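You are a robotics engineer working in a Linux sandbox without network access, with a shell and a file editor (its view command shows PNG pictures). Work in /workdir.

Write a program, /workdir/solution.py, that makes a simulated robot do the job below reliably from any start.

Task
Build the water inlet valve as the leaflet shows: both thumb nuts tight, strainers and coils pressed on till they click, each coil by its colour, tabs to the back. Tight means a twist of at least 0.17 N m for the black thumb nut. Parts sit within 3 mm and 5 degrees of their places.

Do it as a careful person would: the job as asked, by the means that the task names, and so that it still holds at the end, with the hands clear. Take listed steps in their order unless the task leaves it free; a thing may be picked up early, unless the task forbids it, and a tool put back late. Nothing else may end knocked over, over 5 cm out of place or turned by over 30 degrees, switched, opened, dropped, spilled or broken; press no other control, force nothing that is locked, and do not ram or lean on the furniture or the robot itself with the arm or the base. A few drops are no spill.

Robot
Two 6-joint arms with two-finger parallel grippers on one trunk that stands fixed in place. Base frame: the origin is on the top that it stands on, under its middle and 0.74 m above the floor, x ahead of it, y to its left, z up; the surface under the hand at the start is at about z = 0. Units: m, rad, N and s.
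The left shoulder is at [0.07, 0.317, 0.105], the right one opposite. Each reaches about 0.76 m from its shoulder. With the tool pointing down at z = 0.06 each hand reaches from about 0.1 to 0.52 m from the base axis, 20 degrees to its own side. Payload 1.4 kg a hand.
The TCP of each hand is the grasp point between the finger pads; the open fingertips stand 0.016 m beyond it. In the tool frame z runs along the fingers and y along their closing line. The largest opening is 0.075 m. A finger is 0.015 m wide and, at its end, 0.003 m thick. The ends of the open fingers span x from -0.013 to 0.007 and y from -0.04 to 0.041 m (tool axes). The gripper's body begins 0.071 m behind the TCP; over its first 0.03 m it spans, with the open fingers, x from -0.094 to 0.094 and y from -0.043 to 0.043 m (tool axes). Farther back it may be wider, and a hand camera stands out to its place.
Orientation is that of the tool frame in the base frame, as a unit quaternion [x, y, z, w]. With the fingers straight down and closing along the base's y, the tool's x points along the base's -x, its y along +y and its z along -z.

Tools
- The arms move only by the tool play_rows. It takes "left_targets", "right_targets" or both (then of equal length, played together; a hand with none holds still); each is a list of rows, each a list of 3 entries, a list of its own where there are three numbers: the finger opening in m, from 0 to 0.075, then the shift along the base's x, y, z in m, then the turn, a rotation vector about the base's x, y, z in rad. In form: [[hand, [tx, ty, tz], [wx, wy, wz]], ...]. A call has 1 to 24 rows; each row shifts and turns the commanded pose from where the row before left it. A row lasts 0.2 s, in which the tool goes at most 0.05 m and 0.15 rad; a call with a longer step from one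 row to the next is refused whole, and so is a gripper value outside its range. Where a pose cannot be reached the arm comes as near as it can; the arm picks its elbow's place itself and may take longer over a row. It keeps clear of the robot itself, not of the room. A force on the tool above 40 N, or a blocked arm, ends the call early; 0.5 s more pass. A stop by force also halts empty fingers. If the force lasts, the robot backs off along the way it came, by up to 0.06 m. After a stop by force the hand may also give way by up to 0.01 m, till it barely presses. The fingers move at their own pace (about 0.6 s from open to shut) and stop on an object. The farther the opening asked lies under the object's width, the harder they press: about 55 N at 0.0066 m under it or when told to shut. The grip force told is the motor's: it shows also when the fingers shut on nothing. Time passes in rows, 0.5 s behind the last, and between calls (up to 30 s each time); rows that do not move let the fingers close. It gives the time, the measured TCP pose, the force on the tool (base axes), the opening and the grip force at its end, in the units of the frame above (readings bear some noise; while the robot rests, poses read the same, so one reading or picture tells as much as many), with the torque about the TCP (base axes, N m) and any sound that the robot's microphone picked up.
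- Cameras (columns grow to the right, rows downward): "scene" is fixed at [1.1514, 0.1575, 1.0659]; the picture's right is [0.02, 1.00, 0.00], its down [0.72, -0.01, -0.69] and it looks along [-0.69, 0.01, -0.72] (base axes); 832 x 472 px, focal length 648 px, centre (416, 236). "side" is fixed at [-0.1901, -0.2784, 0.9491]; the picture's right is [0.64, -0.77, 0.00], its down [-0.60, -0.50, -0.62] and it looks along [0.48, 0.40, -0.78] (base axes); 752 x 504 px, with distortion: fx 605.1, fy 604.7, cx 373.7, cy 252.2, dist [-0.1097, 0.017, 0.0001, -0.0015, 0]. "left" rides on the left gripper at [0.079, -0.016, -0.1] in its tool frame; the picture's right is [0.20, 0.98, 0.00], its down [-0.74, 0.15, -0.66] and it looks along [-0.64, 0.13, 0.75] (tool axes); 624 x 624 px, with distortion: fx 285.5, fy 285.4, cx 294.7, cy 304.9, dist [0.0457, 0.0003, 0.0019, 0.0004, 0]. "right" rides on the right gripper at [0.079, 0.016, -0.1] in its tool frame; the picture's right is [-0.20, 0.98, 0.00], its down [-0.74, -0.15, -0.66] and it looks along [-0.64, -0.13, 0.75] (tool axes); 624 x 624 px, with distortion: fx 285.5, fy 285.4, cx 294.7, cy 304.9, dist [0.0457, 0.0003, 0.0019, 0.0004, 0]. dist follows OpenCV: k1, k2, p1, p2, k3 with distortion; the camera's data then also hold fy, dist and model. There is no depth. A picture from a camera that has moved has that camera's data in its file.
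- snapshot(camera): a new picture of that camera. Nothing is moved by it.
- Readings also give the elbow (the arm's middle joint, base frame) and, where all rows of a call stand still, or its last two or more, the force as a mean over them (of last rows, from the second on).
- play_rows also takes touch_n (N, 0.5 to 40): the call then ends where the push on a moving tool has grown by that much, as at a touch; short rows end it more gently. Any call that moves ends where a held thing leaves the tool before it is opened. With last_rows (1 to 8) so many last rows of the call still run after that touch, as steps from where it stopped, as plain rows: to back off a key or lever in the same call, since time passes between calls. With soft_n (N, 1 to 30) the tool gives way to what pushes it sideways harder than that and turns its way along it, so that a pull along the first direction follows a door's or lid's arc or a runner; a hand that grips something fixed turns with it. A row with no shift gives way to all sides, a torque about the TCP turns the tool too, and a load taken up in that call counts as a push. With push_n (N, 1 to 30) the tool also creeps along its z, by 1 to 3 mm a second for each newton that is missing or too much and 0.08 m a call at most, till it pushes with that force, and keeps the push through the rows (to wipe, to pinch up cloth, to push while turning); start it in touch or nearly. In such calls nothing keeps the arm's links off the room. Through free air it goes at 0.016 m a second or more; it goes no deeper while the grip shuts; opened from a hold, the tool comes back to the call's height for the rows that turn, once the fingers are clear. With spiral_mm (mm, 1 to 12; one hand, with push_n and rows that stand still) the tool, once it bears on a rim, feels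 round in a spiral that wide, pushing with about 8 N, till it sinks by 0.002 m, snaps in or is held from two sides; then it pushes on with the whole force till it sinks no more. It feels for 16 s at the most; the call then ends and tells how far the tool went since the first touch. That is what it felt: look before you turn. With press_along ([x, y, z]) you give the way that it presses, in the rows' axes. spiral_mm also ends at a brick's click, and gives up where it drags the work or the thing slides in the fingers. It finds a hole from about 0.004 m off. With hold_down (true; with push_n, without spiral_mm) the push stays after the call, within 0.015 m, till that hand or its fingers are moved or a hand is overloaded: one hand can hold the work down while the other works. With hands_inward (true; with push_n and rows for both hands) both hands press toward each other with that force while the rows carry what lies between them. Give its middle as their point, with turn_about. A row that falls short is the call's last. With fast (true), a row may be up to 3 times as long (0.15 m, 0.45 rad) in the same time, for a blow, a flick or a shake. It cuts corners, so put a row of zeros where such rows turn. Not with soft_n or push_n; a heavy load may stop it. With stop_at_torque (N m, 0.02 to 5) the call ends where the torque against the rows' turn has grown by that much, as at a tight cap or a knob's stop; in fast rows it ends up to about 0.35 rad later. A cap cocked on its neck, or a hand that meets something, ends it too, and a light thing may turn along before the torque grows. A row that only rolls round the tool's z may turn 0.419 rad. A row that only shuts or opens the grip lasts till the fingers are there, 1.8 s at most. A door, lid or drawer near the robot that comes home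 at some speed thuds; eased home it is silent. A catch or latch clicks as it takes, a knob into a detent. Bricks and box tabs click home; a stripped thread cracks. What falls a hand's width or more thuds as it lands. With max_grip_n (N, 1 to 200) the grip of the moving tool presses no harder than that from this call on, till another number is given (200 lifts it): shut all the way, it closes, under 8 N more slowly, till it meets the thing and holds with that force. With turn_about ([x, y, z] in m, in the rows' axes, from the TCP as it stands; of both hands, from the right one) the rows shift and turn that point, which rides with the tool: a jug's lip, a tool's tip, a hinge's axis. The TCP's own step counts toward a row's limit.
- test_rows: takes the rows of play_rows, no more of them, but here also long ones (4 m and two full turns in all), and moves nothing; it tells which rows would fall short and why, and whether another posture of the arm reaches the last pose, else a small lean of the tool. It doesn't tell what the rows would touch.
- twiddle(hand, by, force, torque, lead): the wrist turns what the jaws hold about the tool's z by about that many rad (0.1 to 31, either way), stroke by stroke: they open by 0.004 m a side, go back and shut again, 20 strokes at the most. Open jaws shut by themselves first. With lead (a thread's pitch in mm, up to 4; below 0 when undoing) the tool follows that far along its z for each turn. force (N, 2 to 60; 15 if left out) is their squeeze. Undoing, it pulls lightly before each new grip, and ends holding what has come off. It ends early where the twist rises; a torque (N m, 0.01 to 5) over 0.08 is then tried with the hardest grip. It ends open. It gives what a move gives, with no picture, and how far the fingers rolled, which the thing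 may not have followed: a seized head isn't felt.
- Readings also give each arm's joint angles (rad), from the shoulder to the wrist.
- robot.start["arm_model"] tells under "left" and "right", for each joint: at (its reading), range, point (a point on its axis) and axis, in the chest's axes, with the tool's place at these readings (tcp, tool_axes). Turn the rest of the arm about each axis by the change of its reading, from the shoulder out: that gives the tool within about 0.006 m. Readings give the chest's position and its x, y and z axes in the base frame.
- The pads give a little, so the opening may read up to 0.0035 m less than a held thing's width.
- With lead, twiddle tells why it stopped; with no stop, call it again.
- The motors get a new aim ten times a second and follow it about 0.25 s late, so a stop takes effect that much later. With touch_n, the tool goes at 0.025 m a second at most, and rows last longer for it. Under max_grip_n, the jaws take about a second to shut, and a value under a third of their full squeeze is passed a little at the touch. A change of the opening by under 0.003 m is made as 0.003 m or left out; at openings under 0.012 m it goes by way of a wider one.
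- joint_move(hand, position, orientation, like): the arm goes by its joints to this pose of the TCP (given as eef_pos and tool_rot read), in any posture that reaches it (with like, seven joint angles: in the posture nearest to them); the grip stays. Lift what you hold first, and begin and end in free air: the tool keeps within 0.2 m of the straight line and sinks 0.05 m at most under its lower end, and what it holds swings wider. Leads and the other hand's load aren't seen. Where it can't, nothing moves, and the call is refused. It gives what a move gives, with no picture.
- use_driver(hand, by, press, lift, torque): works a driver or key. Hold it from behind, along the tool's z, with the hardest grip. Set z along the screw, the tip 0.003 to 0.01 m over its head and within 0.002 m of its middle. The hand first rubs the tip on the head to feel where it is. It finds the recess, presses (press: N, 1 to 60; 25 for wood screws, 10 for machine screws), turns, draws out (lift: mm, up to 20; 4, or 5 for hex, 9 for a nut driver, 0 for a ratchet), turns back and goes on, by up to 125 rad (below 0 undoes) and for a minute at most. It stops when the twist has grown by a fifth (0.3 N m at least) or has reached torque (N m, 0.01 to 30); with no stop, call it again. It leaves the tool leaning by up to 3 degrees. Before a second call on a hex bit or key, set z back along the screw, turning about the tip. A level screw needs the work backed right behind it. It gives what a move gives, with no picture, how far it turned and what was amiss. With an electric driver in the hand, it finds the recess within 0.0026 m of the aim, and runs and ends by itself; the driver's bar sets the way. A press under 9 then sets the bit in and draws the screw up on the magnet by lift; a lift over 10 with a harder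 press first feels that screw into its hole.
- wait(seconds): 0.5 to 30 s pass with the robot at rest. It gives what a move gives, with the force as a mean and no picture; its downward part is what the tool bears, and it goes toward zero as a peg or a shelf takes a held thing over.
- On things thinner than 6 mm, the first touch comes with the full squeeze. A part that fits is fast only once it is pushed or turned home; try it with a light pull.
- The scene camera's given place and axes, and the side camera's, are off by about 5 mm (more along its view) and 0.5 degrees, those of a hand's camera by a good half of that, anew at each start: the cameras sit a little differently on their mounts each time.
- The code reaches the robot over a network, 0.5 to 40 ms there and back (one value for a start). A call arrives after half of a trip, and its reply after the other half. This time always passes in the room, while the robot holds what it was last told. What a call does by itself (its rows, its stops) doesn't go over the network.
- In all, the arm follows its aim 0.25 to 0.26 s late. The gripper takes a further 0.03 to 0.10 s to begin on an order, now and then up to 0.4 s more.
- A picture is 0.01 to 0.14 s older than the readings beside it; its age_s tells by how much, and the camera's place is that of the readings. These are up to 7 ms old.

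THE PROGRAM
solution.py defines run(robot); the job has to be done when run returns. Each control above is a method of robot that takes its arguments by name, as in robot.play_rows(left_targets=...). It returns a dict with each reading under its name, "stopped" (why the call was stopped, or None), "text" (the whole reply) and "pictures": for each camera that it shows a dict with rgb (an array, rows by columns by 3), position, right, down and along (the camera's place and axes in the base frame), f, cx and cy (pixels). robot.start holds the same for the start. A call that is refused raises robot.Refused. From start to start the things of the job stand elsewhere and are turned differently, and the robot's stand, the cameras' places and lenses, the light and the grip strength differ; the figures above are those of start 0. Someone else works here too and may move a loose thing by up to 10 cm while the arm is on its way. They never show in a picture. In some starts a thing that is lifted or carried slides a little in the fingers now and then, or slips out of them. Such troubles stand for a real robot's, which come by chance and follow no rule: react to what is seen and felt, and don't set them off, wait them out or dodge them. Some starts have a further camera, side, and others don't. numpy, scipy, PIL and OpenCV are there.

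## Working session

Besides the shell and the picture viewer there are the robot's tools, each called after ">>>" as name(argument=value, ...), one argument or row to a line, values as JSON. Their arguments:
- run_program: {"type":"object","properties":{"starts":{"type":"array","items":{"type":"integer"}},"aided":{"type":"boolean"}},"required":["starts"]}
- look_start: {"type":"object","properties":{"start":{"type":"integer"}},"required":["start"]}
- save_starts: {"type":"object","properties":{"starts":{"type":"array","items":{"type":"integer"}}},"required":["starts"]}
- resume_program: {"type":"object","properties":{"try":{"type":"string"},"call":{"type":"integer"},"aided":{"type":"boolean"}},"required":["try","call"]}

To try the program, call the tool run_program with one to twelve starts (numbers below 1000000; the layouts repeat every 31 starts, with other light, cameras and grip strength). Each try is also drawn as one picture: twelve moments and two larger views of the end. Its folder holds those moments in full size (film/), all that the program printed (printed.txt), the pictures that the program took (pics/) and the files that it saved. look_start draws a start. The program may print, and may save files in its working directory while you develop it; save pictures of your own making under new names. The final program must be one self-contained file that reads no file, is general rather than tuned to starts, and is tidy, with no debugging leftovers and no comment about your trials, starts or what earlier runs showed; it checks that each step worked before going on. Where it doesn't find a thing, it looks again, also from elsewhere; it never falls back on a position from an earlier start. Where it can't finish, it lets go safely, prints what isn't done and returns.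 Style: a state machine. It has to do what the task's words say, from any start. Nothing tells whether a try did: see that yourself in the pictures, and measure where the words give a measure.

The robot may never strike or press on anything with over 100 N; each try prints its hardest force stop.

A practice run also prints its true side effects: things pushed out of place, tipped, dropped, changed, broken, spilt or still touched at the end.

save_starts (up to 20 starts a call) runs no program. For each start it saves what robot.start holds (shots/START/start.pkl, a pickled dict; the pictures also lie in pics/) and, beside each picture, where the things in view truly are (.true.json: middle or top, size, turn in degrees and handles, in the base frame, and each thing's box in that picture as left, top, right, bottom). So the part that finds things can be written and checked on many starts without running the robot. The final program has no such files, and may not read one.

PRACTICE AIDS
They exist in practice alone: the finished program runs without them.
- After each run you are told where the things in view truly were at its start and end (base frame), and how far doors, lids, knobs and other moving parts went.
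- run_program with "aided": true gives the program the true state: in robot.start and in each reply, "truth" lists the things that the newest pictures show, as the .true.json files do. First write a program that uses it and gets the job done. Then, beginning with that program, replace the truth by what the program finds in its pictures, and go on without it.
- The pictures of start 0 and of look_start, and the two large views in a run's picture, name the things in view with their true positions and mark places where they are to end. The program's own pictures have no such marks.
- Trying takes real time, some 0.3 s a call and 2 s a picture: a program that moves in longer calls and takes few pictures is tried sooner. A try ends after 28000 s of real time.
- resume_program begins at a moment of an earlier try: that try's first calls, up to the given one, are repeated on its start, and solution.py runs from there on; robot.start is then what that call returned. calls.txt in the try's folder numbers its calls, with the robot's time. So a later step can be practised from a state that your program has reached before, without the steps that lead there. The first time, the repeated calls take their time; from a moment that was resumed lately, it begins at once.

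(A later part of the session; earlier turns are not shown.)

```bash
cd /workdir && cut -c1-200 runs/012_start11/log.txt | tail -n +13; echo ------; grep -v "fit#.*valve" runs/012_start23/log.txt | cut -c1-240 | head -150
```

```text
   fit#10 valve q=0.85 n=511 at [232.1  203.7   -2.21] tilt 0.9 moved [-1.09  4.01 -2.21] [0.49 0.73 0.44]
calibrated right [ 0.   -0.73  1.43 -0.51 -0.84  1.79] [14.67 -8.6  -0.16] 0.9899285565511132 [233.93 201.86   0.  ]
===== diaphragm at -46 mm call 26 t 59.8
 grasp left direct True at [256.93 390.49   4.25] heading 105 lean 0.0 cost 0.02
   fit#11 diaphragm q=0.90 n=89 at [259.06 392.98   5.33] tilt 0.5 moved [-0.26 -0.11  1.08] [0.25 0.45 0.  ]
   fit#12 diaphragm q=0.78 n=86 at [259.59 392.33   4.91] tilt 0.7 moved [ 0.83  0.09 -0.42] [ 0.43 -0.24 -0.  ]
   settle True calls=3 from [ 2.19  0.21 -3.31] [ 0.24 -0.56  0.04] to [-0.42 -0.15  0.32] [ 0.33 -0.16  0.04]
   fit#13 diaphragm q=0.65 n=51 at [258.19 393.1   26.96] tilt 1.3 moved [-0.31  0.49 -0.21] [0.35 0.35 0.  ]
 gap 0.0103 held [ 0.05  1.33 21.48]
   fit#14 diaphragm q=0.59 n=51 at [196.27 193.78  49.13] tilt 0.9 moved [-0.07  0.02  0.  ] [ 0.09  0.01 -0.  ]
   fit#14 valve q=0.82 n=478 at [245.84 197.77   0.53] tilt 0.0 moved [0.77 0.49 0.53] [-0.04  0.02  0.27]
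 held [ 0.05  1.33 21.48]
   settle True calls=3 from [ 1.71 -2.09 -4.08] [-0.64 -0.48 -0.04] to [-0.    0.02  0.25] [-0.05  0.   -0.01]
   fit#15 diaphragm q=0.51 n=52 at [198.22 191.42  44.8 ] tilt 0.1 moved [-0.02 -0.01  0.  ] [ 0.07  0.01 -0.  ]
   fit#15 valve q=0.82 n=490 at [245.66 197.59   0.11] tilt 0.1 moved [-0.19 -0.18  0.11] [-0.04  0.05 -0.09]
 held [ 0.05  1.33 21.48]
   settle True calls=0 from [-0.12 -0.12 -0.14] [-0.05  0.04 -0.1 ] to [-0.12 -0.12 -0.14] [-0.05  0.04 -0.1 ]
 ENTER depth 4.6 off [-0.87  1.07] F [-0.2  1.2  0.5]
 lowered short -1.9 [-0.48  0.91] F [ 0.2 -0.1  0.4]
   fit#16 valve q=0.88 n=525 at [245.08 197.62   0.1 ] tilt 0.1 moved [-0.58  0.03  0.1 ] [-0.01  0.13 -0.01]
   fit#16 diaphragm q=0.42 n=87 at [196.91 191.61  32.81] tilt 0.6 moved [-0.22 -0.09  0.6 ] [ 0.32 -0.6  -0.  ]
 CHECK [-46.24  15.02  32.6 ]
   truth valve [0.241, 0.197, 0.033] 24.0
   truth diaphragm [-47.2   14.45  40.  ] yaw -195.0 tilt 0
===== diaphragm at +0 mm call 53 t 97.7
 grasp left direct True at [255.8  460.49   4.25] heading 120 lean 0.0 cost 0.02
   fit#17 diaphragm q=0.88 n=89 at [259.06 461.81   5.58] tilt 0.6 moved [-0.4  -0.49  1.33] [0.21 0.57 0.  ]
   fit#18 diaphragm q=0.79 n=83 at [259.49 461.97   5.76] tilt 0.7 moved [0.42 0.16 0.18] [ 0.2  -0.01 -0.  ]
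   settle True calls=4 from [ 2.49  1.2  -2.13] [ 0.36 -0.45  0.01] to [-0.05 -0.2   0.04] [ 0.23 -0.02  0.01]
   fit#19 diaphragm q=0.63 n=51 at [257.16 462.    27.75] tilt 1.4 moved [-0.3   0.69 -0.35] [ 0.42  0.51 -0.  ]
 gap 0.0103 held [ 0.09  1.37 21.91]
   fit#20 diaphragm q=0.59 n=50 at [238.2  212.31  48.77] tilt 0.5 moved [-0.08  0.02 -0.02] [ 0.1   0.02 -0.  ]
   fit#20 valve q=0.84 n=460 at [245.55 197.46   0.4 ] tilt 0.1 moved [-0.11 -0.13  0.4 ] [0.09 0.1  0.05]
 held [ 0.09  1.37 21.91]
   settle True calls=5 from [ 1.22 -1.55 -3.86] [-0.01 -0.3   0.01] to [-0.23  0.16  0.21] [0.48 0.04 0.01]
   fit#21 diaphragm q=0.50 n=50 at [239.79 210.33  44.72] tilt 0.3 moved [-0.1  -0.04 -0.01] [ 0.07  0.01 -0.  ]
   fit#21 valve q=0.83 n=462 at [245.56 197.64   0.24] tilt 0.2 moved [0.02 0.18 0.24] [ 0.11  0.1  -0.02]
 held [ 0.09  1.37 21.91]
   settle True calls=2 from [-0.2   0.32  0.05] [ 0.5   0.05 -0.01] to [-0.24  0.1  -0.02] [ 0.44  0.08 -0.01]
 ENTER depth 3.7 off [-0.82  0.41] F [-1.3  1.2  1.3]
 lowered short -2.1 [-0.36  0.31] F [-0.2 -0.5  0.5]
   fit#22 valve q=0.86 n=495 at [245.12 197.52   0.33] tilt 0.2 moved [-0.44 -0.12  0.33] [ 0.09  0.16 -0.08]
   fit#22 diaphragm q=0.38 n=88 at [238.75 210.7   33.02] tilt 1.0 moved [-0.1  -0.35  0.65] [ 0.12 -1.15 -0.  ]
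 CHECK [-0.24 14.73 32.65]
   truth valve [0.241, 0.197, 0.033] 24.0
   truth diaphragm [-1.11 14.72 40.  ] yaw 150.0 tilt 0
   truth diaphragm [-47.2   14.45  40.  ] yaw -195.0 tilt 0
===== diaphragm at +46 mm call 85 t 139.4
 grasp left direct True at [221.7  527.94   4.25] heading 195 lean 0.0 cost 0.00
   fit#23 diaphragm q=0.87 n=86 at [226.01 530.38   6.38] tilt 0.8 moved [-0.32 -0.45  2.13] [0.41 0.63 0.  ]
   fit#24 diaphragm q=0.79 n=79 at [226.26 530.44   6.33] tilt 1.2 moved [ 0.51  0.62 -0.05] [ 0.52  0.15 -0.  ]
   settle False calls=14 from [ 3.15  0.91 -3.54] [ 0.62 -0.6  -0.38] to [ 2.94  1.09 -2.89] [ 0.3  -0.16 -0.27]
Traceback (most recent call last):
  File "solution.py", line 1331, in run
    try: experiment(R)
         ~~~~~~~~~~^^^
  File "solution.py", line 1288, in experiment
    h.take(part); b.parts.remove(part); log(' gap',arm.gap,'held',h.held[:3,3]*1e3)
    ~~~~~~^^^^^^
  File "solution.py", line 1104, in take
    raise Setback(f"the fingers did not get round the {self.kind.name}")
<run_path>.Setback: the fingers did not get round the diaphragm

calls 106 pictures 24 t 166.5 cpu 5.186513592
------
   fit#0 other q=0.93 n=124 at [397.18 295.29 118.24] tilt 179.6 moved [-0.32  1.29  0.44] [ 0.46 -0.07 -0.11]
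   fit#0 other q=0.83 n=124 at [ 398.51 -293.38  128.98] tilt 179.4 moved [1.11 1.32 3.58] [-0.13 -0.07  0.04]
calibrated right [ 0.   -0.32 -1.08 -2.69  0.08 -0.8 ] [-0.  -0.  -0.1] 0.0 [304.07 -75.61   0.  ]
calibrated left [ 0.   -0.25 -0.62 -1.09  0.12 -0.35] [11.63  5.66 -0.43] -1.327243345904578 [294.24 -74.47   0.  ]
===== diaphragm at -46 mm call 28 t 65.0
 grasp right direct True at [275.41 138.18   4.25] heading 270 lean 0.0 cost 0.57
   fit#11 diaphragm q=0.80 n=88 at [272.19 138.04   3.95] tilt 0.2 moved [-0.46  0.41 -0.3 ] [ 0.22 -0.09 -0.  ]
   fit#12 diaphragm q=0.75 n=83 at [270.82 138.8    4.35] tilt 0.7 moved [-0.31 -0.01  0.4 ] [0.48 0.09 0.  ]
   settle False calls=7 from [-2.76  2.77 -4.6 ] [-0.06  0.16  0.06] to [0.39 0.26 0.2 ] [-0.57 -1.07  0.14]
   fit#13 diaphragm q=0.60 n=51 at [269.73 138.22  22.75] tilt 0.8 moved [ 0.05  0.69 -0.27] [ 0.52  0.06 -0.  ]
 gap 0.0102 held [ 0.37 -1.29 21.67]
   fit#14 diaphragm q=0.54 n=51 at [267.17 -41.46  50.72] tilt 0.2 moved [-0.1   0.03  0.02] [ 0.02 -0.03  0.  ]
 held [ 0.37 -1.29 21.67]
   settle True calls=4 from [ 0.97  2.48 -6.27] [-0.24 -0.35  0.05] to [0.01 0.02 0.08] [-0.34 -0.59  0.05]
   fit#15 diaphragm q=0.49 n=51 at [268.07 -38.93  44.28] tilt 0.4 moved [-0.06  0.05 -0.07] [-0.02 -0.02  0.  ]
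 held [ 0.37 -1.29 21.67]
   settle True calls=0 from [ 0.18 -0.19  0.36] [-0.42 -0.62  0.04] to [ 0.18 -0.19  0.36] [-0.42 -0.62  0.04]
 ENTER depth 2.7 off [-0.99 -0.4 ] F [-3.  -3.5  0.6]
 lowered short -3.0 [ 0.84 -0.91] F [3.3 1.6 0.2]
   fit#16 diaphragm q=0.47 n=85 at [267.84 -40.44  32.21] tilt 1.0 moved [ 0.01  0.03 -0.35] [ 0.88  0.94 -0.01]
 CHECK [-46.01  15.03  31.65]
   truth valve [0.29, -0.073, 0.033] -26.0
   truth diaphragm [-45.49  13.42  40.  ] yaw 180.0 tilt 0
===== diaphragm at +0 mm call 61 t 115.7
 grasp left direct False at [145.48 222.46   0.25] heading 0 lean 0 cost 0.07
   fit#17 diaphragm q=0.85 n=88 at [145.25 222.89   1.85] tilt 0.6 moved [-0.86  0.44  1.6 ] [0.21 0.55 0.  ]
   fit#18 diaphragm q=0.75 n=85 at [145.17 222.32   2.09] tilt 0.7 moved [-0.08 -0.07  0.24] [ 0.04  0.1  -0.  ]
   settle True calls=1 from [ 0.84 -0.44 -3.59] [-0.38 -0.59  0.04] to [ 0.65 -0.13  0.23] [ 0.03 -0.1   0.11]
   fit#19 diaphragm q=0.55 n=47 at [145.89 223.46  24.48] tilt 0.9 moved [ 0.17  0.64 -0.3 ] [ 0.54  0.06 -0.01]
 gap 0.0102 held [-1.17  1.28 21.68]
   fit#20 diaphragm q=0.50 n=47 at [151.76   3.27  26.24] tilt 0.3 moved [ 0.07 -0.05 -0.04] [ 0.06 -0.03 -0.  ]
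   settle True calls=0 from [-1.08 -1.79 -1.46] [-0.17  0.09 -0.2 ] to [-1.08 -1.79 -1.46] [-0.17  0.09 -0.2 ]
 staged [150.8    1.96   1.87]
 grasp right direct True at [150.8    1.96   1.87] heading 150 lean 0.0 cost 0.00
   fit#21 diaphragm q=0.89 n=88 at [146.56   1.44   1.84] tilt 0.5 moved [-0.19  0.23 -0.03] [ 0.07  0.54 -0.  ]
   fit#22 diaphragm q=0.82 n=82 at [146.21   2.07   1.99] tilt 0.4 moved [0.1  0.41 0.15] [-0.07 -0.12  0.  ]
   settle True calls=3 from [-0.99  2.52 -4.6 ] [ 0.19 -0.13  0.08] to [-0.35  0.39  0.5 ] [ 0.25 -0.58  0.09]
   fit#23 diaphragm q=0.50 n=51 at [147.06   0.64  22.91] tilt 1.0 moved [ 0.99 -0.01 -0.59] [-0.31 -0.57  0.01]
 gap 0.0102 held [-0.69 -0.98 21.68]
   fit#24 diaphragm q=0.63 n=52 at [307.8  -60.9   53.04] tilt 0.2 moved [ 0.19 -0.27 -0.05] [-0.05 -0.06  0.  ]
 held [-0.69 -0.98 21.68]
   settle True calls=2 from [ 1.9   0.98 -8.51] [-0.25 -0.23 -0.35] to [-0.25 -0.08  0.52] [-0.08  0.05 -0.21]
   fit#25 diaphragm q=0.51 n=51 at [309.78 -59.69  44.07] tilt 0.4 moved [-0.06 -0.01  0.01] [-0.03 -0.   -0.  ]
 held [-0.69 -0.98 21.68]
   settle True calls=9 from [-0.49  0.01  0.61] [-0.06  0.17 -0.06] to [ 0.21  0.08 -0.22] [-0.15  0.05 -0.04]
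 ENTER depth 3.5 off [-0.75 -0.6 ] F [-4.3 -4.6  0.4]
 lowered short -2.5 [-0.18  0.03] F [2.3 2.3 0.3]
   fit#26 diaphragm q=0.48 n=86 at [308.43 -59.65  32.29] tilt 0.9 moved [-0.26  0.42  0.04] [ 1.05 -0.27  0.  ]
 CHECK [-0.42 15.25 32.05]
   truth valve [0.29, -0.073, 0.033] -26.0
   truth diaphragm [-0.31 14.31 40.  ] yaw -59.0 tilt 0
   truth diaphragm [-45.49  13.42  40.  ] yaw 180.0 tilt 0
===== diaphragm at +46 mm call 123 t 197.9
 grasp left direct False at [277.16 208.16   4.25] heading 60 lean 0 cost 0.01
   fit#27 diaphragm q=0.86 n=89 at [277.48 209.57   4.87] tilt 0.7 moved [-0.07  0.33  0.62] [0.36 0.61 0.  ]
   fit#28 diaphragm q=0.75 n=87 at [277.53 208.91   4.9 ] tilt 1.0 moved [ 0.22 -0.19  0.03] [-0.01  0.34  0.  ]
   settle True calls=2 from [ 1.22 -0.8  -3.07] [-0.03 -0.41 -0.02] to [-0.25 -0.07 -0.21] [-0.04 -0.41 -0.02]
   fit#29 diaphragm q=0.58 n=51 at [276.98 210.5   26.9 ] tilt 1.4 moved [ 0.39  0.65 -0.4 ] [ 0.62 -0.19 -0.01]
 gap 0.0102 held [ 0.14  1.23 22.21]
   fit#30 diaphragm q=0.49 n=50 at [150.94   1.61  26.13] tilt 0.3 moved [ 0.06  0.01 -0.01] [ 0.05 -0.05 -0.  ]
   settle True calls=0 from [-0.32 -1.79 -0.82] [-0.29 -0.09 -0.26] to [-0.32 -1.79 -0.82] [-0.29 -0.09 -0.26]
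 staged [150.3    2.16   2.46]
 grasp right direct True at [150.3    2.16   2.46] heading 210 lean 0.0 cost 0.00
   fit#31 diaphragm q=0.87 n=89 at [145.33   1.06   2.28] tilt 0.5 moved [ 0.13  0.57 -0.18] [-0.16  0.45 -0.  ]
   fit#32 diaphragm q=0.79 n=82 at [144.77   1.7    1.69] tilt 0.5 moved [ 0.15  0.95 -0.59] [ 0.34  0.   -0.  ]
   settle True calls=1 from [-2.04  2.46 -6.85] [ 0.01 -0.1  -0.03] to [0.11 0.65 0.24] [-0.04 -0.94 -0.06]
   fit#33 diaphragm q=0.53 n=50 at [145.24   0.74  23.72] tilt 0.7 moved [ 0.8   0.08 -0.49] [-0.33 -0.3   0.01]
 gap 0.0102 held [-1.56 -0.94 21.82]
   fit#34 diaphragm q=0.56 n=50 at [350.1  -80.51  54.47] tilt 0.4 moved [ 0.17 -0.14 -0.05] [-0.04 -0.06  0.  ]
 held [-1.56 -0.94 21.82]
   settle True calls=3 from [  0.48   0.88 -10.21] [-0.15  0.11 -0.4 ] to [-0.04 -0.05  0.45] [-0.11 -0.1   0.21]
   fit#35 diaphragm q=0.54 n=49 at [350.33 -79.57  43.86] tilt 0.3 moved [-0.05 -0.09  0.01] [-0.05 -0.03  0.  ]
 held [-1.56 -0.94 21.82]
   settle True calls=4 from [ 0.35 -0.84  0.73] [-0.24 -0.2   0.36] to [-0.2   0.05  0.75] [-0.01 -0.12 -0.13]
 ENTER depth 2.0 off [ 0.06 -0.27] F [-3.8 -2.7  0.8]
 lowered short -0.5 [1.1  0.82] F [5.3 3.1 1.5]
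   fit#36 diaphragm q=0.48 n=89 at [350.43 -80.14  32.4 ] tilt 0.8 moved [0.29 0.57 0.53] [ 0.82  0.8  -0.  ]
 CHECK [46.   15.64 32.53]
   truth valve [0.29, -0.073, 0.033] -26.0
   truth diaphragm [-0.31 14.31 40.  ] yaw -59.0 tilt 0
   truth diaphragm [46.21 14.75 40.  ] yaw -120.0 tilt 0
   truth diaphragm [-45.49  13.42  40.  ] yaw 180.0 tilt 0
===== guide tube at -46 mm call 174 t 274.0
 grasp left direct False at [345.39 136.43   4.  ] heading 60 lean 0 cost 0.00
   fit#37 guide tube q=0.78 n=119 at [346.67 138.84   2.02] tilt 0.5 moved [ 0.9  -0.66 -1.98] [-0.15  0.49  0.  ]
   fit#38 guide tube q=0.63 n=121 at [345.93 136.81   1.59] tilt 1.0 moved [-0.08 -0.16 -0.43] [-0.1   0.46 -0.  ]
   settle True calls=6 from [ 0.16 -0.17 -3.96] [ 0.11 -0.19  0.18] to [ 0.02 -0.09  0.64] [ 0.07 -0.24  0.19]
   fit#39 guide tube q=0.67 n=65 at [345.9  136.77  21.82] tilt 1.6 moved [ 0.06  0.28 -0.07] [ 0.07  0.23 -0.  ]
 gap 0.0107 held [-0.08  0.01 39.03]
   fit#40 guide tube q=0.63 n=65 at [151.79   0.58  25.33] tilt 0.3 moved [ 0.07 -0.08 -0.1 ] [-0.05  0.01  0.  ]
   settle True calls=0 from [-1.45  0.   -1.39] [-0.18 -0.22 -0.04] to [-1.45  0.   -1.39] [-0.18 -0.22 -0.04]
 staged [151.05   0.97   0.42]
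 grasp right direct True at [151.05   0.97   0.42] heading 210 lean 0.0 cost 0.00
   fit#41 guide tube q=0.68 n=120 at [148.48   1.07  -0.09] tilt 0.4 moved [ 0.12  0.21 -0.51] [-0.41 -0.05  0.  ]
   fit#42 guide tube q=0.65 n=116 at [148.85   2.09  -0.41] tilt 0.5 moved [-0.14 -0.05 -0.32] [-0.11  0.04 -0.  ]
   settle True calls=1 from [-1.61  1.84 -6.67] [ 0.14 -0.02  0.1 ] to [ 0.14  0.37 -0.49] [-0.26 -0.66  0.1 ]
   fit#43 guide tube q=0.56 n=66 at [148.34   0.6   20.22] tilt 1.3 moved [0.18 0.08 0.03] [ 0.03  0.51 -0.01]
 gap 0.0107 held [ 0.1  -0.45 40.06]
   fit#44 guide tube q=0.85 n=66 at [267.91 -39.86  52.24] tilt 0.4 moved [-0.14 -0.06  0.05] [-0.1   0.15 -0.  ]
 held [ 0.1  -0.45 40.06]
   settle True calls=7 from [-0.67  0.73 -7.66] [-0.16 -0.16 -0.54] to [ 0.08  0.22 -0.62] [-0.22 -0.52  0.14]
   fit#45 guide tube q=0.80 n=66 at [266.95 -39.31  45.2 ] tilt 0.5 moved [-0.1  -0.07  0.06] [-0.11  0.06  0.  ]
 held [ 0.1  -0.45 40.06]
   settle True calls=3 from [ 0.67 -0.69 -0.48] [-0.4  -0.51  0.17] to [ 0.05  0.21 -0.24] [-0.05 -0.33  0.17]
 ENTER depth 0.7 off [-0.89 -0.97] F [-5.2 -6.8  0.8]
   fit#46 guide tube q=0.80 n=66 at [267.07 -41.23  41.45] tilt 1.4 moved [-0.04  0.04 -0.03] [-0.    0.03 -0.  ]
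 at touch [-1.06 -0.9  -0.33]
   truth valve [0.29, -0.073, 0.033] -26.0
   truth guide tube [-46.38  12.98  66.  ] yaw -120.0 tilt 1
 corrected [-1.17 -1.04 -0.  ]
   settle True calls=1 from [0.5  0.77 2.12] [ 0.43 -0.66  0.2 ] to [-0.12 -0.04  0.14] [-0.02 -0.32  0.19]
   fit#47 guide tube q=0.75 n=66 at [267.76 -40.72  43.96] tilt 0.8 moved [ 0.1   0.12 -0.19] [ 0.04 -0.07  0.  ]
 held [ 0.28 -0.41 39.73]
   settle True calls=3 from [-0.05  0.63  0.54] [ 0.26 -0.4   0.1 ] to [ 0.03  0.2  -0.37] [-0.04 -0.33  0.09]
 ENTER depth 0.0 off [-0.52 -1.  ] F [-4.5 -6.3  0.7]
   fit#48 guide tube q=0.82 n=66 at [267.29 -41.04  42.07] tilt 1.2 moved [ 0.01  0.09 -0.11] [ 0.04  0.01 -0.  ]
 at touch [-0.85 -1.09 -0.  ]
   truth valve [0.29, -0.073, 0.033] -26.0
   truth guide tube [-46.38  12.98  66.  ] yaw -120.0 tilt 0
   [238 t=379.3] play_rows {'push_n': 8, 'spiral_mm': 2.5} None ['the right tool went since the first touch: [0.0, -0.0003, -0.0001]']
 SPIRAL [-0.5  -0.91 -0.69]
   truth valve [0.29, -0.073, 0.033] -26.0
   truth guide tube [-46.38  12.98  66.  ] yaw -120.0 tilt 0
 lowered short 6.1 [-0.27 -0.82] F [ 1.3  0.1 14.8]
 bear 3 [-0.43 -0.92  5.92] tilt 0.3 F [ 2.1  3.1 17. ]
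   fit#50 guide tube q=0.67 n=116 at [268.01 -40.67  35.4 ] tilt 0.9 moved [-0.09 -0.43  0.5 ] [-0.47  0.39 -0.  ]
 CHECK [-45.88  14.57  35.5 ]
   truth valve [0.29, -0.073, 0.033] -26.0
   truth guide tube [-45.49  13.42  60.  ] yaw -120.0 tilt 0
===== guide tube at +0 mm call 246 t 387.5
 grasp left direct False at [347.14 206.4    4.  ] heading 75 lean 0 cost 0.01
   fit#51 guide tube q=0.71 n=120 at [347.61 209.27   2.72] tilt 0.4 moved [ 0.9  -0.2  -1.28] [-0.04  0.42 -0.  ]
   fit#52 guide tube q=0.69 n=119 at [347.8  207.1    1.35] tilt 1.0 moved [ 0.91 -0.26 -1.36] [-0.26  0.52  0.  ]
   settle True calls=3 from [-0.12 -0.26 -4.76] [ 0.24 -0.34  0.02] to [-0.51 -0.14 -0.49] [0.51 0.45 0.04]
   fit#53 guide tube q=0.69 n=63 at [347.4  207.43  22.27] tilt 1.6 moved [-0.21  0.11 -0.1 ] [-0.22  0.19  0.  ]
 gap 0.0106 held [ 0.53  0.07 40.19]
   fit#54 guide tube q=0.68 n=64 at [151.     1.82  26.63] tilt 0.4 moved [ 0.04 -0.05 -0.04] [-0.05  0.04  0.  ]
   settle True calls=0 from [-1.09 -1.44 -1.58] [-0.26 -0.32 -0.13] to [-1.09 -1.44 -1.58] [-0.26 -0.32 -0.13]
 staged [150.84   1.75   0.38]
 grasp right direct True at [150.84   1.75   0.38] heading 225 lean 0.0 cost 0.00
   fit#55 guide tube q=0.65 n=121 at [147.97   2.21   0.04] tilt 0.5 moved [ 0.34  0.29 -0.34] [-0.47 -0.04  0.  ]
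   fit#56 guide tube q=0.64 n=117 at [147.88   3.26  -0.23] tilt 0.5 moved [ 0.09  0.31 -0.27] [ 0.    0.15 -0.  ]
   settle True calls=3 from [-1.02  2.37 -4.54] [ 0.04 -0.07  0.16] to [-0.14 -0.86  0.12] [-0.24 -0.61  0.18]
   fit#57 guide tube q=0.54 n=66 at [147.01   0.91  19.55] tilt 1.4 moved [ 0.02 -0.38  0.21] [-0.08  0.57 -0.01]
 gap 0.0107 held [ 1.84 -0.33 39.28]
   fit#58 guide tube q=0.79 n=66 at [306.82 -61.6   51.88] tilt 0.0 moved [-0.04 -0.03  0.02] [-0.05  0.06 -0.  ]
 held [ 1.84 -0.33 39.28]
   settle True calls=8 from [ 2.03  2.41 -7.31] [-0.23  0.02 -0.33] to [-0.1  -0.12 -0.59] [-0.06 -0.11  0.1 ]
   fit#59 guide tube q=0.81 n=66 at [308.84 -59.2   45.17] tilt 0.2 moved [-0.05 -0.05  0.03] [-0.06  0.05 -0.  ]
 held [ 1.84 -0.33 39.28]
```

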